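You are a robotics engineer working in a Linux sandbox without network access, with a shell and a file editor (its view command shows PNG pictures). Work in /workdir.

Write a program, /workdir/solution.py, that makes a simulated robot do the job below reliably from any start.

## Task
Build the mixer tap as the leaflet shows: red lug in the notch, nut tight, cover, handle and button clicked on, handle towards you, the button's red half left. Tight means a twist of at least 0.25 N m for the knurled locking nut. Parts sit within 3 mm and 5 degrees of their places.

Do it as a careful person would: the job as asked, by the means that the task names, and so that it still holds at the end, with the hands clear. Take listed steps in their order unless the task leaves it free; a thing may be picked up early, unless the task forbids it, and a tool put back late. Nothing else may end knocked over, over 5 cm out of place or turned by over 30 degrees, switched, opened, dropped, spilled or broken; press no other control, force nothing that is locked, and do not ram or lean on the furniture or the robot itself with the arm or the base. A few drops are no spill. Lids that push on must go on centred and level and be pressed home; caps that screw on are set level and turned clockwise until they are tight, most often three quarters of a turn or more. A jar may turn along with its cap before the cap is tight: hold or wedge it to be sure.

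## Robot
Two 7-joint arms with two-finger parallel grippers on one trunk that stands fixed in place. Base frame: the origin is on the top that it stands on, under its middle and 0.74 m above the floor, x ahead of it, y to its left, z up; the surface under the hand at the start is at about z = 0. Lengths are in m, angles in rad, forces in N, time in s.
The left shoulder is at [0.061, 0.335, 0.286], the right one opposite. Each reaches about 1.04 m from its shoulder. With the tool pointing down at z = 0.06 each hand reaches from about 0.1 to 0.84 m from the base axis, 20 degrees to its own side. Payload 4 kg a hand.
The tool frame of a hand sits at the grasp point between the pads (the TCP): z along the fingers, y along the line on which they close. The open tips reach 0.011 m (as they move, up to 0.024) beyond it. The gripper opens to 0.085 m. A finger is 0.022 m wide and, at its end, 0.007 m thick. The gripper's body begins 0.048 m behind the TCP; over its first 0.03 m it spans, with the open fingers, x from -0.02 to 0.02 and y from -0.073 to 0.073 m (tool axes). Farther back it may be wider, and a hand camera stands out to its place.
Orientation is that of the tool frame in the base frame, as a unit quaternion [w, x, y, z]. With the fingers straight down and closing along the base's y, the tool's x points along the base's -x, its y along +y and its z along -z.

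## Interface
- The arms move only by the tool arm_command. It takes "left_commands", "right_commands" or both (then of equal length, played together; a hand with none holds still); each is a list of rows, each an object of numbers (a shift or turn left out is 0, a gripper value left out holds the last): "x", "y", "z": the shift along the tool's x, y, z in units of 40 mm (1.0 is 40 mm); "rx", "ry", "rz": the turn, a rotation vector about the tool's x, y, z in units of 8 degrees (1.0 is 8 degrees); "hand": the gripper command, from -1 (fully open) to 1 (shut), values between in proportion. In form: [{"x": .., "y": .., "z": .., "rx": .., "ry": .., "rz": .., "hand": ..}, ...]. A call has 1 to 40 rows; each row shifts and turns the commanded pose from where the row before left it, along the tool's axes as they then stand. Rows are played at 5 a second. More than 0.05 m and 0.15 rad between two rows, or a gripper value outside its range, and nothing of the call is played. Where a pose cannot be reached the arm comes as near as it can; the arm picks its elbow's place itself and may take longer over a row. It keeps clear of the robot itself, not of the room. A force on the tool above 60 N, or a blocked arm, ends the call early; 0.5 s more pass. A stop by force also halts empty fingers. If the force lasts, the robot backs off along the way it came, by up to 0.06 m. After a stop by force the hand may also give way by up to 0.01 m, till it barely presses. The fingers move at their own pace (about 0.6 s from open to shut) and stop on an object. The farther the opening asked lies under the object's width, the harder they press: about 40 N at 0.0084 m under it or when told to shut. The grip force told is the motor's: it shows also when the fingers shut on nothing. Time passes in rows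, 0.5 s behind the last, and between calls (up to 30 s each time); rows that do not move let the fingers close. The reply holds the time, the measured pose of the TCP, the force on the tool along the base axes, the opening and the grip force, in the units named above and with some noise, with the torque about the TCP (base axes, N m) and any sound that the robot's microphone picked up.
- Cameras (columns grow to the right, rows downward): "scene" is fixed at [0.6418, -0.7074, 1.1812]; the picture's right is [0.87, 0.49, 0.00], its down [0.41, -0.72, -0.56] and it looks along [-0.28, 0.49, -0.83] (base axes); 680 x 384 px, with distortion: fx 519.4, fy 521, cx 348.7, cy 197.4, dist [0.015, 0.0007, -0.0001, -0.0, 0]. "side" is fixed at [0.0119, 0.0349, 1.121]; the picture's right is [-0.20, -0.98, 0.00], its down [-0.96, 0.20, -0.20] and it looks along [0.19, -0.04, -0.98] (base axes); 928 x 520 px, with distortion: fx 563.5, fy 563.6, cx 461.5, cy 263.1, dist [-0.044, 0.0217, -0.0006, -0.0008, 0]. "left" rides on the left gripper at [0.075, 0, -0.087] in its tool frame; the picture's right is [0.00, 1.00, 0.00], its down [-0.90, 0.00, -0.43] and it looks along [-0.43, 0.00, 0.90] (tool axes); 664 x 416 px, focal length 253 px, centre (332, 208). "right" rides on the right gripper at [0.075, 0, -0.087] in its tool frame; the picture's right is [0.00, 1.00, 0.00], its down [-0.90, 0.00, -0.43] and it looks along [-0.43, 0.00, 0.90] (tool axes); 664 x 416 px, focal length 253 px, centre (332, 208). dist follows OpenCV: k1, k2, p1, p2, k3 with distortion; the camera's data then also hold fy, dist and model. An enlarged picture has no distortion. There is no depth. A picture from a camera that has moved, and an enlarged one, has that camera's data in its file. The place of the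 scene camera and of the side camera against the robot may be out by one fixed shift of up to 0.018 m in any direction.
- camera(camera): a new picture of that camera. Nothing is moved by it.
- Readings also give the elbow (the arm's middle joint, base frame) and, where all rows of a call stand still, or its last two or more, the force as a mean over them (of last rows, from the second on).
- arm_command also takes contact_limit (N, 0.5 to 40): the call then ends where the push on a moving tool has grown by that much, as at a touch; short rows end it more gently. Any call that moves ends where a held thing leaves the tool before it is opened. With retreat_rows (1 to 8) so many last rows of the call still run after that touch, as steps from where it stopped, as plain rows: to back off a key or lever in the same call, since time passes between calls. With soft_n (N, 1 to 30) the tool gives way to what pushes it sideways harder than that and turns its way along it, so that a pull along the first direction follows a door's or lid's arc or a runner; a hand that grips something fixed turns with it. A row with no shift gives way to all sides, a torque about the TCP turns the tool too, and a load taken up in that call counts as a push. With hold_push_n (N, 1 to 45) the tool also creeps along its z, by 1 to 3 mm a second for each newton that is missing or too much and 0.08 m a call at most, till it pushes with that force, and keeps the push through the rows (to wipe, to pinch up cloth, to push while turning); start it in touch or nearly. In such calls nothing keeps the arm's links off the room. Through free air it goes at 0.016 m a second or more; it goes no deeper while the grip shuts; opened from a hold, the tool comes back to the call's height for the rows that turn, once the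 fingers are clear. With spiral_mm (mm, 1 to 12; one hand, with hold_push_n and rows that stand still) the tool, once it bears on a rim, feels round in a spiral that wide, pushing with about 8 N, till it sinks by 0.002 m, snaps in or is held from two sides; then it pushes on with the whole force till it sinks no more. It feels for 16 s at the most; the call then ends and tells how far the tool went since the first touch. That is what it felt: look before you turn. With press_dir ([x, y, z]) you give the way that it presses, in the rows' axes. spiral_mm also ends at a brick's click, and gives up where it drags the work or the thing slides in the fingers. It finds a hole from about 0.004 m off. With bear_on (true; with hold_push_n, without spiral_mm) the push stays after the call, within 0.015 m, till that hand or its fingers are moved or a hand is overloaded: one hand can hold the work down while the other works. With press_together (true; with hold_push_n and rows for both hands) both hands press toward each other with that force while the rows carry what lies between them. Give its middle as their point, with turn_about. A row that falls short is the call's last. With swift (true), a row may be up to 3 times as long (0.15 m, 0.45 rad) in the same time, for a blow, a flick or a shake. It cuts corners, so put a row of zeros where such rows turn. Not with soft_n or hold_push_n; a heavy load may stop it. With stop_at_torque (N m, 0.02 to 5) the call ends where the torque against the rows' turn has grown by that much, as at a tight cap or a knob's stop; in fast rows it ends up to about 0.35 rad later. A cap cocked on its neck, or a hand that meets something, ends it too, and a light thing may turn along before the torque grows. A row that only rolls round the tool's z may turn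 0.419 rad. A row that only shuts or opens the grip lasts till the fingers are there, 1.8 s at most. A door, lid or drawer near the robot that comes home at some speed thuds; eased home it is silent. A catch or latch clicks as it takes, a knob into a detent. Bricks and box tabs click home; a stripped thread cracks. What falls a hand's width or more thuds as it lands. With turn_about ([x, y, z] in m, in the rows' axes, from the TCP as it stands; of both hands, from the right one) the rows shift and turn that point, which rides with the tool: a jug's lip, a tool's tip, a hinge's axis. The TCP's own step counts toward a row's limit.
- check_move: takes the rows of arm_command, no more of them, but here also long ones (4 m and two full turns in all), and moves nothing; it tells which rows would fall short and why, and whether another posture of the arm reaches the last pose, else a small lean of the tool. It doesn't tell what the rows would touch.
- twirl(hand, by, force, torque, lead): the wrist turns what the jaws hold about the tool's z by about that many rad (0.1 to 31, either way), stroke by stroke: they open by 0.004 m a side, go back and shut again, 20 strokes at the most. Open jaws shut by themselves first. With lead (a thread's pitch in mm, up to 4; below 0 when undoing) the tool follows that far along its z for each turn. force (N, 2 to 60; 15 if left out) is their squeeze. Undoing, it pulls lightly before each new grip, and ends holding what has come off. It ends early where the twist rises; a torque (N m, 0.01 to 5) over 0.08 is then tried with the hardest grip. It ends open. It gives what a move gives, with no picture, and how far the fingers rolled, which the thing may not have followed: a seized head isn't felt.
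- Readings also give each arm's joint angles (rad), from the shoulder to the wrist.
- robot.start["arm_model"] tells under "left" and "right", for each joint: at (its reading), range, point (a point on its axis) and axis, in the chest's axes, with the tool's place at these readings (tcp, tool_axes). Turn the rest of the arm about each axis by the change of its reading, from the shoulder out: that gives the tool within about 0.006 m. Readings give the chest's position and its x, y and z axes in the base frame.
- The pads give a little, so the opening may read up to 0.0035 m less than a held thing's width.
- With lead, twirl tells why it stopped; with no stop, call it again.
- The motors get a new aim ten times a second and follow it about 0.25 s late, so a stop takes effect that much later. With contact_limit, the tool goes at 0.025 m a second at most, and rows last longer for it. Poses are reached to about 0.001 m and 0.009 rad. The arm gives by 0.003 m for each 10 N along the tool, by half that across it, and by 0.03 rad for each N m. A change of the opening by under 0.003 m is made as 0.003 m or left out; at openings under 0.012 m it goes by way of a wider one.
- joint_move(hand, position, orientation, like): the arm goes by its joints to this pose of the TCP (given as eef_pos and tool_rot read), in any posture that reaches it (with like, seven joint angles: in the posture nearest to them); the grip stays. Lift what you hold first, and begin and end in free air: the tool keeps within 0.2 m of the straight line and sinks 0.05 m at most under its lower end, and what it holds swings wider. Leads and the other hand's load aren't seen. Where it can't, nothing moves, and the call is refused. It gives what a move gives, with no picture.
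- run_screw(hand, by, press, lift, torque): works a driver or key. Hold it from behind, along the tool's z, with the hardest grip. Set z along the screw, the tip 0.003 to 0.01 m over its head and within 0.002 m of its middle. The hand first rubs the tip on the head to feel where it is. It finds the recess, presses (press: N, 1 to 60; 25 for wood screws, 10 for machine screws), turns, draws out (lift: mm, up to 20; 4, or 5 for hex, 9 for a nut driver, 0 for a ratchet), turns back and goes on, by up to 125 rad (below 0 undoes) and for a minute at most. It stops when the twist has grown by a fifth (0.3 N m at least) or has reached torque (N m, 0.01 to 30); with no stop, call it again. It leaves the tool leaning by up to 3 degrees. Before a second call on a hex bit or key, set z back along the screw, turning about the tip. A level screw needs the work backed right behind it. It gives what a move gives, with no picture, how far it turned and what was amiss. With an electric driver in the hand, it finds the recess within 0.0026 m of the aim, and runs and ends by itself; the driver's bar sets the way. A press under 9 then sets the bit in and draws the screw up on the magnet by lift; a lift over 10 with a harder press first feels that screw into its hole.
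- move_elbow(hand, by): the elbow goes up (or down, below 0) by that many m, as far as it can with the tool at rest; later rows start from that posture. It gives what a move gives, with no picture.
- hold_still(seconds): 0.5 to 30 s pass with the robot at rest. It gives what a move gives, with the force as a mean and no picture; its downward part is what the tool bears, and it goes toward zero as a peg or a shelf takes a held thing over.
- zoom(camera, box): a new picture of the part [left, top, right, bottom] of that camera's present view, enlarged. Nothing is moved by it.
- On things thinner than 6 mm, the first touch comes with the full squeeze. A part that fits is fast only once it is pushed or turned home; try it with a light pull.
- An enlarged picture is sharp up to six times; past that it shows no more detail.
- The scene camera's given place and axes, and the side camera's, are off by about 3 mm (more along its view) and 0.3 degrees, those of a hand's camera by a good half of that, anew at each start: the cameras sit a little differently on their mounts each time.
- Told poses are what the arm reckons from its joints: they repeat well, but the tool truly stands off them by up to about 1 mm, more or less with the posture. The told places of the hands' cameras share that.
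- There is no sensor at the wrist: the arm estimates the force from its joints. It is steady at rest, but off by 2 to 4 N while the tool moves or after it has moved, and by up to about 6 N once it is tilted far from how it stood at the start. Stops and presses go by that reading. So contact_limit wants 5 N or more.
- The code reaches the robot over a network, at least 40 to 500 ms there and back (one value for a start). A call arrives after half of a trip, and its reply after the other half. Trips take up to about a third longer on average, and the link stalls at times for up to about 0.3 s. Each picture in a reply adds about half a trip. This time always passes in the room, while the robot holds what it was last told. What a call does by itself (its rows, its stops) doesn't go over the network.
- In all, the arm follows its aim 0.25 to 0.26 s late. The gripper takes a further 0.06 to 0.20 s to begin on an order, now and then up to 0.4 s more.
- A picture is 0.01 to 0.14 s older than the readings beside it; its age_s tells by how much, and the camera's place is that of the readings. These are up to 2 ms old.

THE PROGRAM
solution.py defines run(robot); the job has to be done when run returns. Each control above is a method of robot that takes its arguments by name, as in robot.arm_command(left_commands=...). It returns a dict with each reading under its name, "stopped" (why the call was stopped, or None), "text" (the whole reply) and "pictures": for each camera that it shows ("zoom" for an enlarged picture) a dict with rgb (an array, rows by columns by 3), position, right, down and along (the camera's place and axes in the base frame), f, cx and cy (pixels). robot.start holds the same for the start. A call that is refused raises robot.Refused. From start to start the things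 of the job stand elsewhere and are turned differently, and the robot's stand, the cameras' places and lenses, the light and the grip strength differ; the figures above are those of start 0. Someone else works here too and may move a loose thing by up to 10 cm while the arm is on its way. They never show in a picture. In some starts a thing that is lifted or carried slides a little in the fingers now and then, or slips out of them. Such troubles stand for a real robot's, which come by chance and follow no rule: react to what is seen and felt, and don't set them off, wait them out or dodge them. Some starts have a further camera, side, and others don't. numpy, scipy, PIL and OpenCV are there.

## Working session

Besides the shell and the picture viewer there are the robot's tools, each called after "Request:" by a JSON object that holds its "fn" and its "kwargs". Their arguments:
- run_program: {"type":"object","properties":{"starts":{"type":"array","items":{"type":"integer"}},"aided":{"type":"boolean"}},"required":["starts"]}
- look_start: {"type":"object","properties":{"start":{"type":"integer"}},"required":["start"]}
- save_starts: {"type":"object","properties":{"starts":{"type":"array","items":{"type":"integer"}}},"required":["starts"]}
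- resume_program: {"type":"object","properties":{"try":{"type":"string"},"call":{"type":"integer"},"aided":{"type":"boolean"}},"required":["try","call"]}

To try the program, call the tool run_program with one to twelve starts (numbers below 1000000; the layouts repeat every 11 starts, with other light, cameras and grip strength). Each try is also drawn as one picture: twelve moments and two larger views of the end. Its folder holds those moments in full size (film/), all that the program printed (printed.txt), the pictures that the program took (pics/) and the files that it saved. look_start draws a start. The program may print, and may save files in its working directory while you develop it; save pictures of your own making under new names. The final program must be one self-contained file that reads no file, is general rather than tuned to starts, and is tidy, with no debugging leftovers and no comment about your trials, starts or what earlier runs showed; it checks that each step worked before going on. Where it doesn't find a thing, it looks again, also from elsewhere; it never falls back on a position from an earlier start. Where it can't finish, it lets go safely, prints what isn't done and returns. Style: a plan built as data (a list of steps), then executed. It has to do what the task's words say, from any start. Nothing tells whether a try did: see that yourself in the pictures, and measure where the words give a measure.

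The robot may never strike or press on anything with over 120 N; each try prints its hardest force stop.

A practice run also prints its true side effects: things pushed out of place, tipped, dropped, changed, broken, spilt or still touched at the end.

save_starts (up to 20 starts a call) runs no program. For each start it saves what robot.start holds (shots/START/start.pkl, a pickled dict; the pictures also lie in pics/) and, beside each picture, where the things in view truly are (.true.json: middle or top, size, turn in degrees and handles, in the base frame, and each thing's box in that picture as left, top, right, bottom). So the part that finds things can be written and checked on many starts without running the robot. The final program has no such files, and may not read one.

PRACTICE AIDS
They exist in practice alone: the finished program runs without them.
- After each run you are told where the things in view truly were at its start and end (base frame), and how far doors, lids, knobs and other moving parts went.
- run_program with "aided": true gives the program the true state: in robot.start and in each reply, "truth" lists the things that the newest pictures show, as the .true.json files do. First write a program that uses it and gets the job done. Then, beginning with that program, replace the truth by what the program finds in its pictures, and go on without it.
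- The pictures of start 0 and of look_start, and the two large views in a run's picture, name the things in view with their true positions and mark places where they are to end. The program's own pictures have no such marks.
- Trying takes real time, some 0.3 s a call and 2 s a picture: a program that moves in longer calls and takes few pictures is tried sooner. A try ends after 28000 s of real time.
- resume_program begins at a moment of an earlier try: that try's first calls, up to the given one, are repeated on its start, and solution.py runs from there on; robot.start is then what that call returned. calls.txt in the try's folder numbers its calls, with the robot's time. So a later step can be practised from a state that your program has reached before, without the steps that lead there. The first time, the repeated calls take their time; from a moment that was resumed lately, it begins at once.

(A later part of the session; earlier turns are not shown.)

View /workdir/my/m.png

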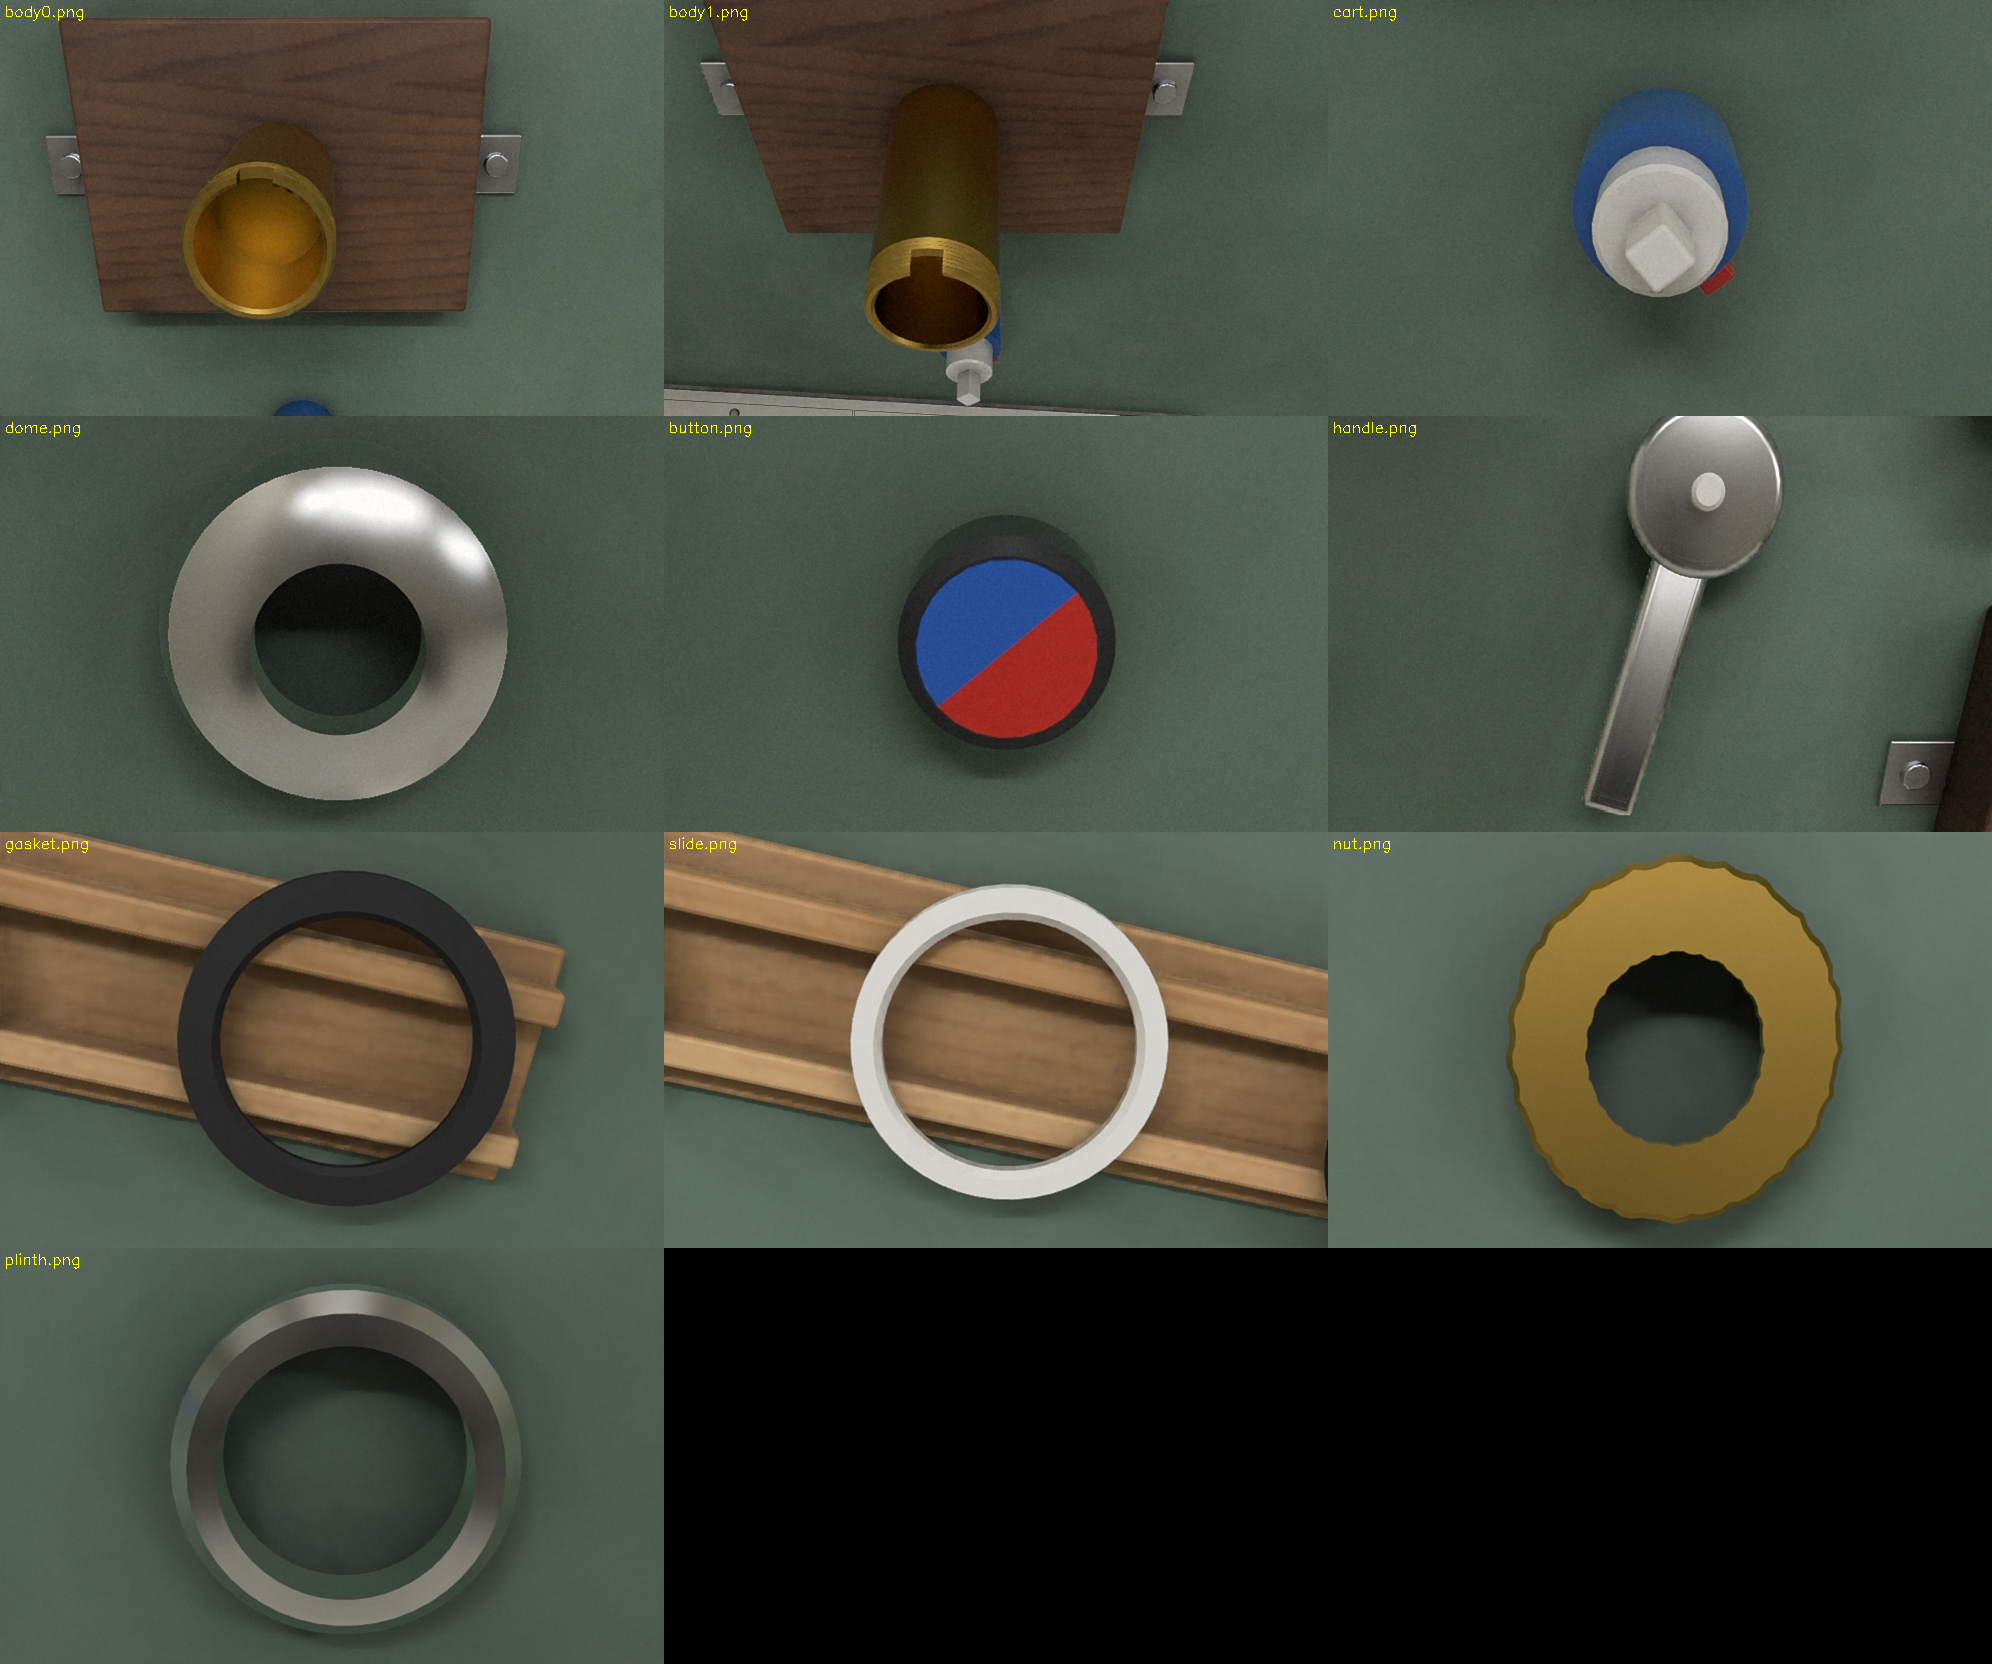

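```bash
cd /workdir && cat > dev/base0.py <<'E'
import numpy as np, cv2, pickle, json, time
from scipy.spatial.transform import Rotation as Rot
np.set_printoptions(precision=4,suppress=True,linewidth=160)
def quat2R(q): return Rot.from_quat([q[1],q[2],q[3],q[0]]).as_matrix()
def down(yaw,pitch=0):
    return Rot.from_euler('z',yaw).as_matrix()@np.diag([-1.,1,-1])@Rot.from_euler('y',pitch).as_matrix()
class Arm:
    def __init__(s,robot,name):
        s.r=robot;s.n=name;s.last=robot.start;s.cp=s.p;s.cR=s.R
    @property
    def p(s): return np.array(s.last[s.n+'_eef_pos'])
    @property
    def R(s): return quat2R(s.last[s.n+'_tool_rot'])
    @property
    def q(s): return np.array(s.last[s.n+'_joint angles'])
    def rows(s,p0,R0,p1,R1,step=0.04,astep=0.14):
        rv=Rot.from_matrix(R0.T@R1).as_rotvec()
        n=max(1,int(np.ceil(max(np.linalg.norm(p1-p0)/step,np.linalg.norm(rv)/astep))))
        out=[];R=R0
        for i in range(n):
            d=R.T@(p1-p0)/n/0.04; r=np.degrees(rv/n)/8
            out.append(dict(x=d[0],y=d[1],z=d[2],rx=r[0],ry=r[1],rz=r[2]))
            R=R@Rot.from_rotvec(rv/n).as_matrix()
        return out
    def go(s,p,R,step=0.04,hand=None,**kw):
        p=np.array(p,float)
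        rows=s.rows(s.cp,s.cR,p,R,step)
        if hand is not None:
            for r in rows: r['hand']=hand
        s.last=s.r.arm_command(**{s.n+'_commands':rows},**kw)
        print('go',s.n,p,'err mm',(s.p-p)*1000,len(rows),s.last['stopped'],s.last['time_s'],'ang',np.degrees(Rot.from_matrix(R.T@s.R).as_rotvec()).round(2),'q',s.q,'F',s.last[s.n+'_force'])
        s.cp,s.cR=p,R
        if s.last['stopped'] or np.linalg.norm(s.p-p)>0.003:
            print(s.last['text'].split('time_s')[0]); s.cp,s.cR=s.p,s.R
        return s.last
    def grip(s,w,n=1):
        s.last=s.r.arm_command(**{s.n+'_commands':[dict(hand=float(np.clip(1-2*w/0.085,-1,1)))]*n})
        print('grip',w,s.last[s.n+'_gripper_width'],s.last[s.n+'_finger_force'],s.last['stopped'],s.last['time_s'])
def project(pic,P):
    d=np.array(P)-pic['position']
    return np.array([pic['cx']+pic['f']*d@pic['right']/(d@pic['along']),pic['cy']+pic['f']*d@pic['down']/(d@pic['along'])])
SAVE={}
def snap(robot,A,P,name,half=0.05):
    cam=A.p+A.R@np.array([0.075,0,-0.087])
    pic=dict(position=cam,right=A.R@[0,1,0],down=A.R@[-0.903,0,-0.43],along=A.R@[-0.43,0,0.903],f=252.7,cx=332,cy=208)
    u=project(pic,P);h=253*half/((np.array(P)-cam)@pic['along'])
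    box=[max(0,int(u[0]-h*1.6)),max(0,int(u[1]-h)),min(664,int(u[0]+h*1.6)),min(416,int(u[1]+h))]
    z=robot.zoom(camera=A.n,box=box)['pictures']['zoom']
    cv2.imwrite(name+'.png',z['rgb'][...,::-1])
    z['tool_p']=A.p;z['tool_R']=A.R;z['arm']=A.n;z['q']=A.q
    SAVE[name]=z
    pickle.dump(SAVE,open('views.pkl','wb'))
def look(robot,A,P,name,yaw=0,pitch=0,dist=0.17,half=0.05,ax=-0.25):
    Rm=down(yaw,pitch)
    al=Rm@np.array([ax,0,np.sqrt(1-ax*ax)]); cam=np.array(P)-al*dist
    A.go(cam-Rm@np.array([0.075,0,-0.087]),Rm)
    snap(robot,A,P,name,half)
E
cat > dev/e2.py <<'E'
def run(robot):
    R=Arm(robot,'right');L=Arm(robot,'left')
    for tgt in ([0.2,-0.274,0.03],[0.025,0.22,0.05],[-0.029,0.094,0.02]):
        rows=R.rows(R.cp,R.cR,np.array(tgt),down(0),step=1,astep=10)
        r=robot.check_move(right_commands=rows); print({k:v for k,v in r.items()})
    r=robot.check_move(right_commands=[dict(z=1)]); print({k:v for k,v in r.items()})
    r=robot.check_move(right_commands=[dict(rz=-20)]); print({k:v for k,v in r.items()})
    B=[0.25,-0.09,0.12]
    for i,y in enumerate([0,-45,-90,-135,-180,-225,-270]):
        look(robot,R,B,f'body_y{i}',yaw=np.radians(y),dist=0.16,half=0.03,ax=-0.3)
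        if i==0: print(R.last['text'])
    for y in (-180,-90,0): R.go([0.3,-0.09,0.25],down(np.radians(y)))
    look(robot,R,[0.25,-0.09,0.08],'body_side0',yaw=0,pitch=-0.7,dist=0.19,half=0.06,ax=-0.3)
    R.go([0.3,-0.09,0.25],down(0))
    look(robot,R,[0.25,-0.09,0.08],'body_side1',yaw=-1.57,pitch=-0.8,dist=0.2,half=0.06,ax=-0.3)
    look(robot,R,[0.135,-0.094,0.03],'spout_top',yaw=0,pitch=0,dist=0.3,half=0.08,ax=-0.0)
    R.go([0.3,-0.09,0.25],down(0))
    look(robot,R,[0.385,-0.094,0.04],'cart_side',yaw=-1.57,pitch=-0.7,dist=0.22,half=0.045,ax=-0.3)
    R.go([0.35,-0.2,0.25],down(-1.57))
    look(robot,R,[0.334,-0.371,0.012],'dome_side',yaw=-1.57,pitch=-0.7,dist=0.2,half=0.03,ax=-0.3)
    look(robot,R,[0.342,-0.294,0.006],'button_side',yaw=-1.57,pitch=-0.7,dist=0.2,half=0.02,ax=-0.3)
    look(robot,R,[0.205,-0.274,0.017],'handle_side',yaw=-1.57,pitch=-0.6,dist=0.24,half=0.05,ax=-0.3)
    R.go([0.35,-0.25,0.25],down(-1.57))
    R.go([0.35,-0.3,0.25],down(-3.1))
    look(robot,R,[0.17,-0.285,0.03],'handle_pin',yaw=-3.1,pitch=0,dist=0.2,half=0.025,ax=-0.6)
    L.go([0.35,0.3,0.25],down(1.57))
    look(robot,L,[0.179,0.221,0.008],'nut_side',yaw=1.57,pitch=-0.6,dist=0.2,half=0.03,ax=-0.3)
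    look(robot,L,[0.454,0.182,0.007],'plinth_side',yaw=1.57,pitch=-0.7,dist=0.2,half=0.03,ax=-0.3)
    look(robot,L,[0.3,0.277,0.016],'gasket_side',yaw=1.57,pitch=-0.7,dist=0.2,half=0.03,ax=-0.3)
    look(robot,L,[0.281,0.193,0.016],'slide_side',yaw=1.57,pitch=-0.7,dist=0.2,half=0.03,ax=-0.3)
    for b in ([240,160,380,250],[250,230,340,290]):
        z=robot.zoom(camera='scene',box=b)['pictures']['zoom'];cv2.imwrite(f'scene{b[0]}.png',z['rgb'][...,::-1]);SAVE[f'scene{b[0]}']=z
    pickle.dump(SAVE,open('views.pkl','wb'))
E
cat dev/base0.py dev/e2.py > solution.py
```

```text
(no output)
```

Request:
{"fn": "run_program", "kwargs": {"starts": [0]}}

```text
start 0: the program ran to its end; ended at 71 s after 54 calls; force stops 0; side effects: none; picture: runs/005_start0/film.png
truly, at the start (base frame, m): base gasket middle [0.3, 0.277, 0.016], turned -103.0 degrees; plinth ring middle [0.454, 0.182, 0.007], turned -124.0 degrees; slide ring middle [0.281, 0.193, 0.016], turned -103.0 degrees; swivel spout middle [0.135, -0.094, 0.025], turned 175.0 degrees; slide ring middle [0.262, 0.109, 0.016], turned -103.0 degrees; valve cartridge middle [0.385, -0.094, 0.036], turned 128.0 degrees; knurled locking nut middle [0.179, 0.221, 0.008], turned -7.0 degrees; dome cover middle [0.334, -0.371, 0.012], turned 140.0 degrees; tap handle middle [0.205, -0.274, 0.017], turned 72.0 degrees; hot and cold button middle [0.342, -0.294, 0.006], turned -140.0 degrees; tap carton middle [0.63, 0.37, 0.035], turned -86.0 degrees; mixer tap leaflet middle [0.596, -0.152, 0.133], turned -97.0 degrees; ring rest middle [0.281, 0.193, 0.007], turned -103.0 degrees
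truly, at the end (base frame, m): base gasket middle [0.3, 0.277, 0.016], turned -103.0 degrees; plinth ring middle [0.454, 0.182, 0.007], turned -124.0 degrees; slide ring middle [0.281, 0.193, 0.016], turned -103.0 degrees; swivel spout middle [0.135, -0.094, 0.025], turned 175.0 degrees; slide ring middle [0.262, 0.109, 0.016], turned -103.0 degrees; valve cartridge middle [0.385, -0.094, 0.036], turned 128.0 degrees; knurled locking nut middle [0.179, 0.221, 0.008], turned -7.0 degrees; dome cover middle [0.334, -0.371, 0.012], turned 140.0 degrees; tap handle middle [0.205, -0.274, 0.017], turned 72.0 degrees; hot and cold button middle [0.342, -0.294, 0.006], turned -140.0 degrees; prop block middle [0.225, -0.423, 0.017], turned -90.0 degrees; ring rest middle [0.281, 0.193, 0.007], turned -103.0 degrees; tap carton middle [0.63, 0.37, 0.035], turned -86.0 degrees; mixer tap leaflet middle [0.596, -0.152, 0.133], turned -97.0 degrees
.  0.9] 13 None 39.5 ang [-0.11  0.   -0.23] q [ 1.084  0.009  0.087  2.07  -0.002  1.063  2.15 ] F [-0.4, -0.2, -2.1]
go right [ 0.3  -0.09  0.25] err mm [ 0.2 -0.7  0.5] 3 None 41.1 ang [ 0.11  0.34 -0.11] q [ 0.934  0.14   0.178  1.902 -0.03   1.105  2.398] F [-1.2, -1.0, -0.8]
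go right [ 0.3849 -0.0217  0.1398] err mm [-0.0425 -0.8692  0.0285] 13 None 44.5 ang [-0.07  0.16 -0.01] q [1.255 0.956 0.532 1.222 0.035 1.574 0.754] F [-2.2, -2.4, -1.1]
go right [ 0.35 -0.2   0.25] err mm [-0.2 -1.3  0.4] 6 None 46.9 ang [-0.08  0.41  0.21] q [ 0.956  0.086  0.599  1.979 -0.061  1.089  1.236] F [-0.1, 0.1, -0.3]
go right [ 0.334  -0.3156  0.101 ] err mm [-0.2559 -1.0893  0.5554] 5 None 48.6 ang [ 0.01 -0.17  0.21] q [1.133 0.681 0.663 2.203 0.293 0.766 0.806] F [-1.4, -1.2, -1.0]
go right [ 0.342  -0.2386  0.095 ] err mm [-0.0559 -0.2893  0.4554] 2 None 50.1 ang [-0.09 -0.07  0.17] q [1.211 0.745 0.6   2.016 0.183 0.939 0.773] F [-2.2, -1.8, -1.6]
go right [ 0.2049 -0.1963  0.1358] err mm [-0.1381 -1.3724  0.1535] 4 None 52.2 ang [-0.05  0.15 -0.19] q [1.541 0.485 0.553 2.187 0.086 1.042 0.536] F [-0.1, -0.5, -2.6]
go right [ 0.35 -0.25  0.25] err mm [0.2 0.1 0.7] 5 None 55.1 ang [ 0.08  0.24 -0.12] q [ 1.004  0.047  0.784  2.019 -0.04   1.091  1.372] F [0.6, -0.6, -0.9]
go right [ 0.35 -0.3   0.25] err mm [ 0.5 -0.8 -0.4] 11 None 58.8 ang [ 0.23  0.   -0.25] q [ 0.906  0.019  0.84   2.044 -0.021  1.086 -0.009] F [-0.1, 1.4, -0.8]
go right [ 0.215  -0.2831  0.103 ] err mm [28.9389 -4.1711 32.2   ] 6 None 61.0 ang [ 0.23  0.   -0.37] q [ 0.93   0.019  0.744  2.538 -0.03   0.588 -0.117] F [0.6, -0.3, -0.5]

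go left [0.35 0.3  0.25] err mm [12.4 17.6  4.3] 12 None 64.8 ang [ 0.49 -0.49 10.09] q [ 0.867  1.232  2.368  2.016 -0.848  2.049 -3.06 ] F [1.2, -1.0, -1.2]

go left [0.179  0.1748 0.1021] err mm [142.7368 113.923  119.4706] 7 None 65.9 ang [ 2.64 27.1   7.7 ] q [ 1.002  1.398  2.52   2.166 -0.777  2.047 -3.06 ] F [-0.6, 0.1, 0.0]

go left [0.454  0.1266 0.096 ] err mm [-132.2559  162.0893  124.7554] 7 None 67.2 ang [ 2.96 32.9   7.62] q [ 1.     1.4    2.515  2.166 -0.778  2.047 -3.06 ] F [0.3, -0.2, 0.2]

go left [0.3    0.2216 0.105 ] err mm [ 20.3441  66.2893 113.1554] 5 None 68.5 ang [ 3.06 31.84  7.67] q [ 1.014  1.417  2.529  2.176 -0.778  2.044 -3.065] F [-1.2, -2.3, -0.4]

go left [0.281  0.1376 0.105 ] err mm [ 38.8441 148.9893 110.9554] 5 None 69.8 ang [ 3.06 31.84  7.67] q [ 1.016  1.422  2.527  2.18  -0.78   2.046 -3.067] F [-1.0, -1.2, -2.1]
```

```bash
cd /workdir/runs/005_start0; head -c 7000 printed.txt; python3 ../../dev/mont.py /workdir/my/m.png 3 body_y0.png body_y2.png body_y4.png body_side0.png body_side1.png spout_top.png cart_side.png dome_side.png button_side.png handle_side.png handle_pin.png scene240.png
```

```text
{'stopped': None, 'text': 'right hand would fall short: row 1 (row 1: joint 4 at its end (1 is at the shoulder); short by 0.097 m and 0.0 rad; no clear posture reaches the last pose from here; it does with the tool turned by [-0.524, 0.0, 0.0] rad about the base axes)', 'right hand would fall short': 'row 1 (row 1: joint 4 at its end (1 is at the shoulder); short by 0.097 m and 0.0 rad; no clear posture reaches the last pose from here; it does with the tool turned by [-0.524, 0.0, 0.0] rad about the base axes)', 'pictures': {}}
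{'stopped': None, 'text': "right hand would fall short: row 1 (row 1: the arm would meet the robot's body; short by 0.031 m and 0.0 rad; no clear posture reaches the last pose from here; it does with the tool turned by [0.262, 0.0, 0.0] rad about the base axes)", 'right hand would fall short': "row 1 (row 1: the arm would meet the robot's body; short by 0.031 m and 0.0 rad; no clear posture reaches the last pose from here; it does with the tool turned by [0.262, 0.0, 0.0] rad about the base axes)", 'pictures': {}}
{'stopped': None, 'text': "right hand would fall short: row 1 (row 1: the arm would meet the robot's body; short by 0.101 m and 0.0 rad; no clear posture reaches the last pose from here)", 'right hand would fall short': "row 1 (row 1: the arm would meet the robot's body; short by 0.101 m and 0.0 rad; no clear posture reaches the last pose from here)", 'pictures': {}}
{'stopped': None, 'text': 'every row is in reach', 'every row is in reach': '', 'pictures': {}}
{'stopped': None, 'text': 'right hand would fall short: row 1 (row 1: joint 6, 7 at its end (1 is at the shoulder); short by 0.001 m and 1.257 rad; another posture of the arm reaches the last pose)', 'right hand would fall short': 'row 1 (row 1: joint 6, 7 at its end (1 is at the shoulder); short by 0.001 m and 1.257 rad; another posture of the arm reaches the last pose)', 'pictures': {}}
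go right [ 0.277  -0.09    0.1856] err mm [-0.4     0.2    -0.2303] 6 None 3.0 ang [0.11 0.   0.  ] q [ 0.724  0.206 -0.129  2.07   0.035  0.869  2.267] F [0.1, -1.0, 0.0]
time_s: 3.0
left_eef_pos: [0.4685, 0.4557, 0.293]
left_tool_rot: [0.0, 0.0, 1.0, 0.0]
left_force: [0.0, 0.0, 0.0]
left_wrist_torque: [-0.01, 0.01, 0.01]
left_gripper_width: 0.0853
left_finger_force: 0.1
left_joint angles: [0.131, 0.325, 0.599, 1.56, -0.187, 1.314, -2.651]
left_elbow: [0.1971, 0.3179, 0.683]
right_eef_pos: [0.2766, -0.0898, 0.1854]
right_tool_rot: [0.0, 0.0, 1.0, -0.001]
right_force: [0.1, -1.0, 0.0]
right_wrist_torque: [0.19, 0.01, 0.17]
right_gripper_width: 0.0853
right_finger_force: 0.0
right_joint angles: [0.724, 0.206, -0.129, 2.07, 0.035, 0.869, 2.267]
right_elbow: [0.1269, -0.278, 0.6978]
right joints allow a turn about the tool's z of: [6.283, -0.873]
chest position: [0.0, -0.0003, 0.2857]
chest axes: [[1.0, 0.0, 0.0], [0.0, 1.0, 0.0], [0.0, 0.0, 1.0]]
go right [ 0.2691 -0.1091  0.1856] err mm [-0.3919 -0.1081  0.0697] 6 None 5.3 ang [0.04 0.11 0.18] q [ 0.784  0.161 -0.028  2.124  0.005  0.859  1.538] F [1.4, 1.5, -0.9]
go right [ 0.25   -0.117   0.1856] err mm [-0.2    -0.3     0.5697] 6 None 7.6 ang [0.08 0.08 0.16] q [ 0.867  0.117  0.035  2.176 -0.009  0.848  0.74 ] F [0.8, -0.4, -1.6]
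go right [ 0.2309 -0.1091  0.1856] err mm [ 0.1919  0.3919 -0.2303] 6 None 9.9 ang [0.11 0.04 0.08] q [ 0.965  0.105  0.066  2.194 -0.012  0.843 -0.108] F [0.9, -0.5, -0.9]
go right [ 0.223  -0.09    0.1856] err mm [ 0.2    -0.1     0.1697] 6 None 12.2 ang [ 0.11 -0.11  0.11] q [ 1.134  0.126  0.187  2.169 -0.033  0.848 -0.929] F [0.8, -0.9, -2.2]
go right [ 0.2309 -0.0709  0.1856] err mm [ 0.2919 -0.2919  0.4697] 6 None 14.5 ang [ 0.11 -0.04  0.03] q [ 1.208  0.168  0.26   2.119 -0.056  0.86  -1.7  ] F [-0.6, -1.1, -0.2]
go right [ 0.25   -0.063   0.1856] err mm [ 0.2    -0.4     0.2697] 6 None 16.8 ang [-0.08  0.24  0.08] q [ 1.309  0.215  0.431  2.07  -0.115  0.883 -2.386] F [-0.7, 0.5, -1.4]
go right [ 0.3  -0.09  0.25] err mm [ 0.4 -0.7  0.8] 12 None 20.3 ang [ 0.23 -0.11  0.  ] q [ 0.995  0.136  0.248  1.908 -0.042  1.1   -0.73 ] F [0.1, -0.2, -1.9]
go right [ 0.3  -0.09  0.25] err mm [0.  0.1 0.6] 12 None 23.5 ang [-0.08 -0.08 -0.32] q [ 0.829  0.14   0.051  1.901 -0.003  1.101  0.799] F [0.8, -0.3, -1.8]
go right [ 0.3  -0.09  0.25] err mm [ 0.3 -0.4  0.5] 12 None 26.6 ang [-0.11 -0.11 -0.23] q [ 0.717  0.14  -0.073  1.901  0.012  1.098  2.349] F [0.3, 0.5, -1.1]
go right [ 0.2031 -0.09    0.1637] err mm [-0.3506 -0.6     1.3189] 5 None 29.3 ang [ 0.07 -0.03 -0.15] q [1.918 0.286 0.145 2.44  0.934 0.84  0.578] F [2.6, -0.8, -0.4]
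go right [ 0.3  -0.09  0.25] err mm [-0.1 -0.1  0.7] 5 None 32.4 ang [-0.34  0.23  0.11] q [ 0.705  0.141 -0.08   1.899  0.005  1.1    2.353] F [-0.2, 0.7, -0.5]
go right [ 0.2499 -0.026   0.1631] err mm [-0.249  -0.4022  0.53  ] 13 None 35.7 ang [-0.33 -0.11  0.01] q [1.431 0.843 0.372 1.412 0.082 1.646 0.478] F [-1.1, -1.5, -1.4]
go right [ 0.21  -0.094  0.243] err mm [0.1 0.  0.9] 13 None 39.5 ang [-0.11  0.   -0.23] q [ 1.084  0.009  0.087  2.07  -0.002  1.063  2.15 ] F [-0.4, -0.2, -2.1]
go right [ 0.3  -0.09  0.25] err mm [ 0.2 -0.7  0.5] 3 None 41.1 ang [ 0.11  0.34 -0.11] q [ 0.934  0.14   0.178  1.902 -0.03   1.105  2.398] F [-1.2, -1.0, -0.8]
go right [ 0.3849 -0.0217  0.1398] err mm [-0.0425 -0.8692  0.0285] 13 None 44.5 ang [-0.07  0.16 -0.01] q [1.255 0.956 0.532 1.222 0.035 1.574 0.754] F [-2.2, -2.4, -1.1]
go right [ 0.35 -0.2   0.25] err mm [-0.2 -1.3  0.4] 6 None 46.9 ang [-0.08  0.41  0.21] q [ 0.956  0.086  0.599  1.979 -0.061  1.089  1.236] F [-0.1, 0.1, -0.3]
go right [ 0.334  -0.3156  0.101 ] err mm [-0.2559 -1.0893  0.5554] 5 None 48.6 ang [ 0.01 -0.17  0.21] q [1.133 0.681 0.663 2.203 0.293 0.766 0.806] F [-1.4, -1.2, -1.0]
go right [ 0.342  -0.2386  0.095 ] err mm [-0.0559 -0.2893  0.4554] 2 None 50.1 ang [-0.09 -0.07  0.17] q [1.211 0.745 0.6   2.016 0.183 0.939 0.773] F [-2.2, -1.8, -1.6]
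go right [ 0.2049 -0.1963  0.1358] err mm [-0.1381 -1.3724  0.1535] 4 None 52.2 ang [-0.05  0.15 -0.19] q [1.541 0.485 0.553 2.187 0.086 1.042 0.536] F [-0.1, -0.5, -2.6]
go right [ 0.35 -0.25  0.25] err mm [0.2 0.1 0.7] 5 None 55.1 ang [ 0.08  0.24 -0.12] q [ 1.004  0.047  0.784  2.019 -0.04   1.091  1.372] F [0.6, -0.6, -0.9]
go right [ 0.35 -0.3   0.25] err mm [ 0.5 -0.8 -0.4] 11 None 58.8 ang [ 0.23  0.   -0.25] q [ 0.906  0.019  0.84   2.044 -0.021  1.086 -0.009] F [-0.1, 1.4, -0.8]
go right [ 0.215  -0.2831  0.103 ] err mm [28.9389 -4.1711 32.2   ] 6 None 61.0 ang [ 0.23  0.   -0.37] q [ 0.93   0.019  0.744  2.538 -0.03   0.588 -0.117] F [0.6, -0.3, -0.5]

go left [0.35 0.3  0.25] err mm [12.4 17.6  4.3] 12 None 64.8 ang [ 0.49 -0.49 10.09] q [ 0.867  1.232  2.368  2.016 -0.848  2.049 -3.06 ] F [1.2, -1.0, -1.2]

go left [0.179  0.1748 0.1021] err mm [142.7368 113.923  119.4706] 7 None 65.9 ang [ 2.64 27.1   7.7 ] q [ 1.002  1.398  2.52   2.166 -0.777  2.047 -3.06 ] F [-0.6, 0.1, 0.0]

go left [0.454  0.1266 0.096 ] err mm [-132.2559  162.0893  124.7554] 7 None 67.
```

View /workdir/my/m.png

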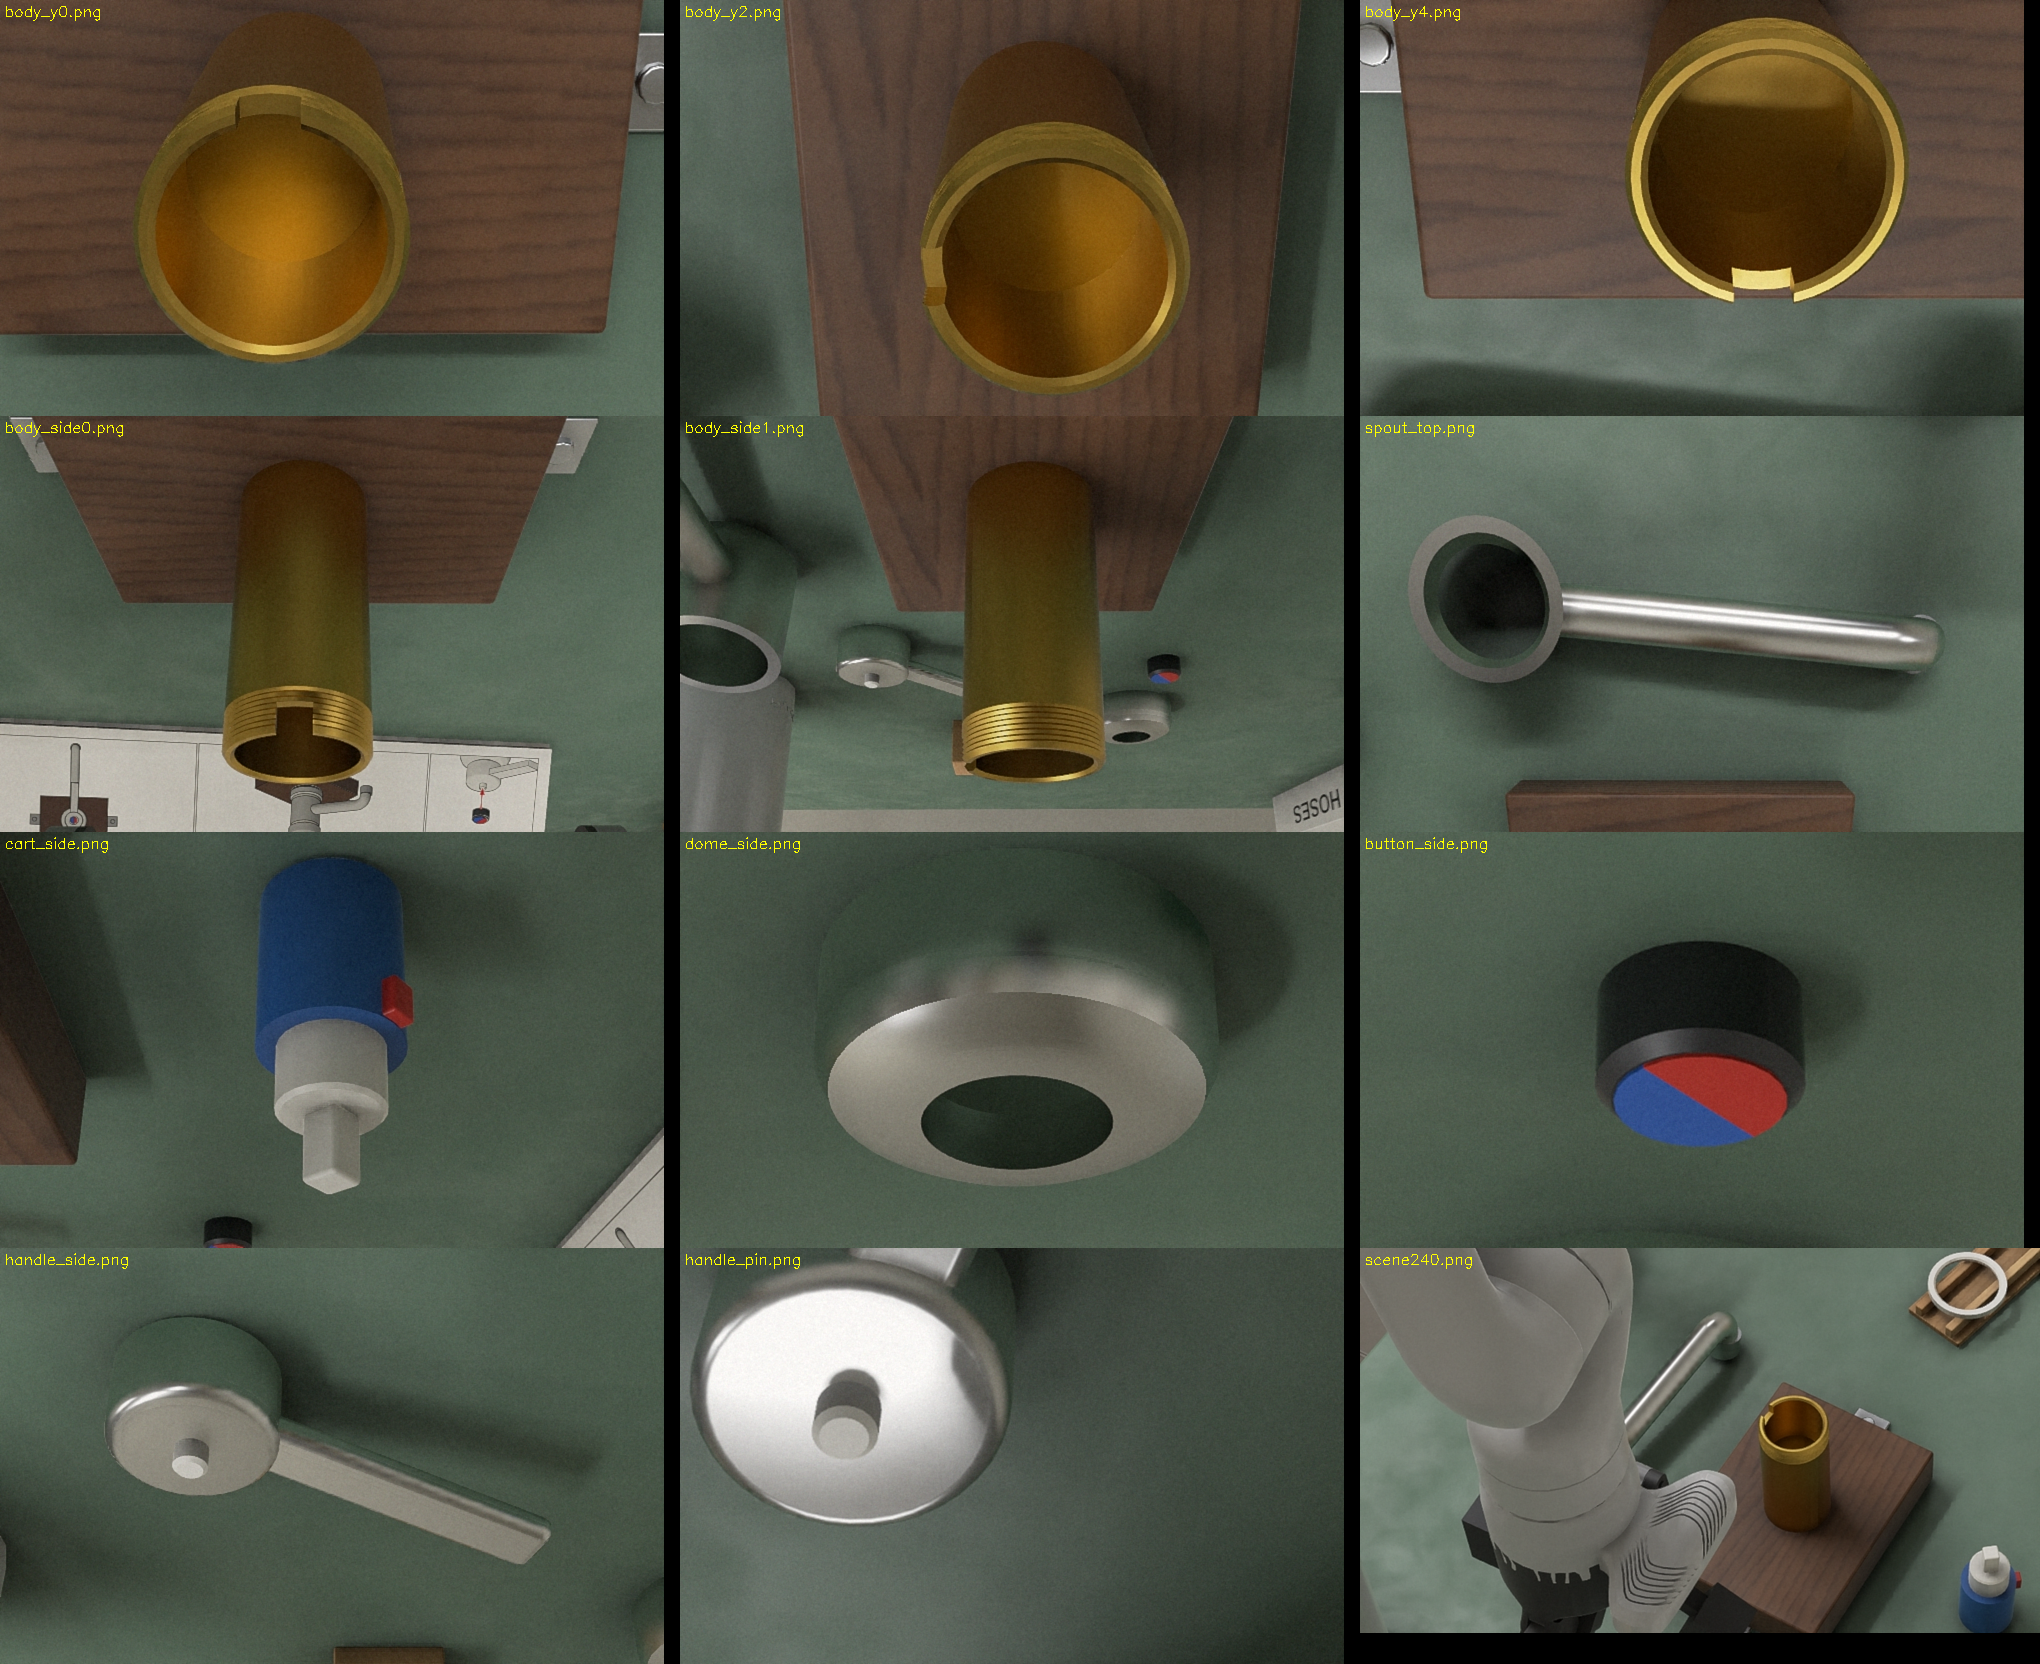

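```bash
cd /workdir && cat > dev/geo.py <<'E'
import numpy as np, cv2, pickle
from scipy.spatial.transform import Rotation as Rot
from scipy.optimize import least_squares, minimize
np.set_printoptions(precision=4,suppress=True,linewidth=160)
class V:
    def __init__(s,p,dc=(0,0,0),dr=(0,0,0)):
        s.raw=p;s.rgb=p['rgb'];s.f=p['f'];s.c=np.array([p['cx'],p['cy']])
        R=np.array([p['right'],p['down'],p['along']]).T
        u,_,vt=np.linalg.svd(R);s.R0=u@vt;s.p0=np.array(p['position'])
        s.set(dc,dr)
        g=cv2.GaussianBlur(np.sqrt(s.rgb.astype(np.float32)+4),(0,0),1.0)
        s.g=g
        s.gx=cv2.Sobel(g,cv2.CV_32F,1,0,ksize=3)/8;s.gy=cv2.Sobel(g,cv2.CV_32F,0,1,ksize=3)/8
    def set(s,dc,dr):
        s.pos=s.p0+s.R0@np.array(dc);s.R=s.R0@Rot.from_rotvec(dr).as_matrix()
    def proj(s,P):
        d=(np.asarray(P)-s.pos)@s.R
        return s.c+s.f*d[...,:2]/d[...,2:]
    def hit(s,u,z):
        d=s.R@np.append((np.array(u)-s.c)/s.f,1);return s.pos+d*(z-s.pos[2])/d[2]
def samp(im,uv):
    uv=uv.astype(np.float32);sh=uv.shape[:-1];uv=uv.reshape(-1,sh[-1],2)
    return cv2.remap(im,uv[...,0],uv[...,1],cv2.INTER_LINEAR,borderMode=cv2.BORDER_CONSTANT).reshape(sh+im.shape[2:])
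def circle(c,r,n=120):
    a=np.linspace(0,2*np.pi,n,endpoint=False)
    return np.array(c)+r*np.stack([np.cos(a),np.sin(a),0*a],-1)
def normals(uv):
    t=np.roll(uv,-1,-2)-np.roll(uv,1,-2);t/=np.linalg.norm(t,axis=-1,keepdims=True)
    return np.stack([t[...,1],-t[...,0]],-1)
def energy(v,c,r):
    uv=v.proj(circle(c,r,180));n=normals(uv)
    g=samp(v.gx,uv[None])[0]*n[:,:1]+samp(v.gy,uv[None])[0]*n[:,1:]
    return np.minimum(np.linalg.norm(g,axis=1),0.5).mean()
def edges(v,P,L):
    uv=v.proj(P);n=normals(uv);t=np.arange(-L,L+.01,0.5)
    S=uv[:,None]+t[None,:,None]*n[:,None]
    g=np.linalg.norm(samp(v.gx,S)*n[:,None,:1]+samp(v.gy,S)*n[:,None,1:],axis=-1)
    k=np.clip(g.argmax(1),1,len(t)-2);i=np.arange(len(k))
    a,b,c=g[i,k-1],g[i,k],g[i,k+1]
    d=np.clip(0.5*(a-c)/np.minimum(a-2*b+c,-1e-9),-1,1)
    return uv+(t[k]+0.5*d)[:,None]*n,n,b*(b>=a)*(b>=c)
def draw(v,circs,out=None,scale=1):
    im=cv2.resize(v.rgb[...,::-1].copy(),None,fx=scale,fy=scale,interpolation=cv2.INTER_CUBIC)
    for c,r in circs:
        for u in (v.proj(circle(c,r,60))+.5)*scale-.5: cv2.circle(im,tuple(np.round(u*16).astype(int)),12,(255,0,255),-1,cv2.LINE_AA,4)
    if out: cv2.imwrite(out,im)
    return im
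E
cat > /tmp/a.py <<'E'
import sys;sys.path.insert(0,'dev')
from geo import *
from mont import mont
S=pickle.load(open('runs/005_start0/views.pkl','rb'))
vs=[V(S[f'body_y{i}']) for i in range(7)]+[V(S['body_side0']),V(S['body_side1'])]
# rough from manual centres
pts={0:(272,238),2:(375,267),4:(407,170),7:(298,340),8:(355,347)}
A=[];b=[]
for i,u in pts.items():
    v=vs[i];d=v.R@np.append((np.array(u)-v.c)/v.f,1);d/=np.linalg.norm(d);M=np.eye(3)-np.outer(d,d);A.append(M);b.append(M@v.pos)
c=np.linalg.lstsq(np.vstack(A),np.hstack(b),rcond=None)[0];print(c)
x=np.r_[c,0.0165,0,0,0,0,0,0]
for L in (10,6,4,3,2,2):
    E=[edges(v,circle(x[:3],x[3]),L) for v in vs]
    def res(x):
        o=[]
        for v,(e,n,w) in zip(vs,E):
            v.set(x[4:7],x[7:10]);o.append(((v.proj(circle(x[:3],x[3]))-e)*n).sum(1)*np.minimum(w/0.3,1))
        return np.r_[np.hstack(o),x[4:7]/0.002,x[7:10]/0.003]
    x=least_squares(res,x,loss='cauchy',x_scale=0.001).x;print(x*1000,np.median(np.abs(res(x))))
mont([draw(v,[(x[:3],x[3])]) for v in vs],'my/m.png',3)
E
python3 /tmp/a.py
```

```text
[ 0.2562 -0.0999  0.1183]
[ 256.9121 -101.8966  131.7757   20.5452    0.088     7.2412  -42.617   -13.824    -2.2851   -0.637 ] 0.8199721234072825
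[ 256.2659 -101.7078  129.5153   20.0824    3.9309    4.3067  -33.627   -19.4567  -22.7546   -2.5206] 0.7178578081229279
[ 256.2219 -101.8344  130.3606   20.3201    3.5845    4.1595  -36.0387  -23.0831  -20.8311   -0.3272] 0.6327589756020826
[ 256.2601 -101.9407  131.1033   20.5373    3.3575    4.4624  -38.5952  -24.1349  -19.3906    0.415 ] 0.49705544846223587
[ 256.2913 -101.9599  131.1896   20.5773    3.3398    4.5007  -39.0991  -24.1855  -19.1093    0.4206] 0.31183766805941693
[ 256.3182 -101.9939  131.4173   20.6417    3.3845    4.5829  -39.9196  -24.5401  -19.2179    0.4662] 0.2922464190715819
```

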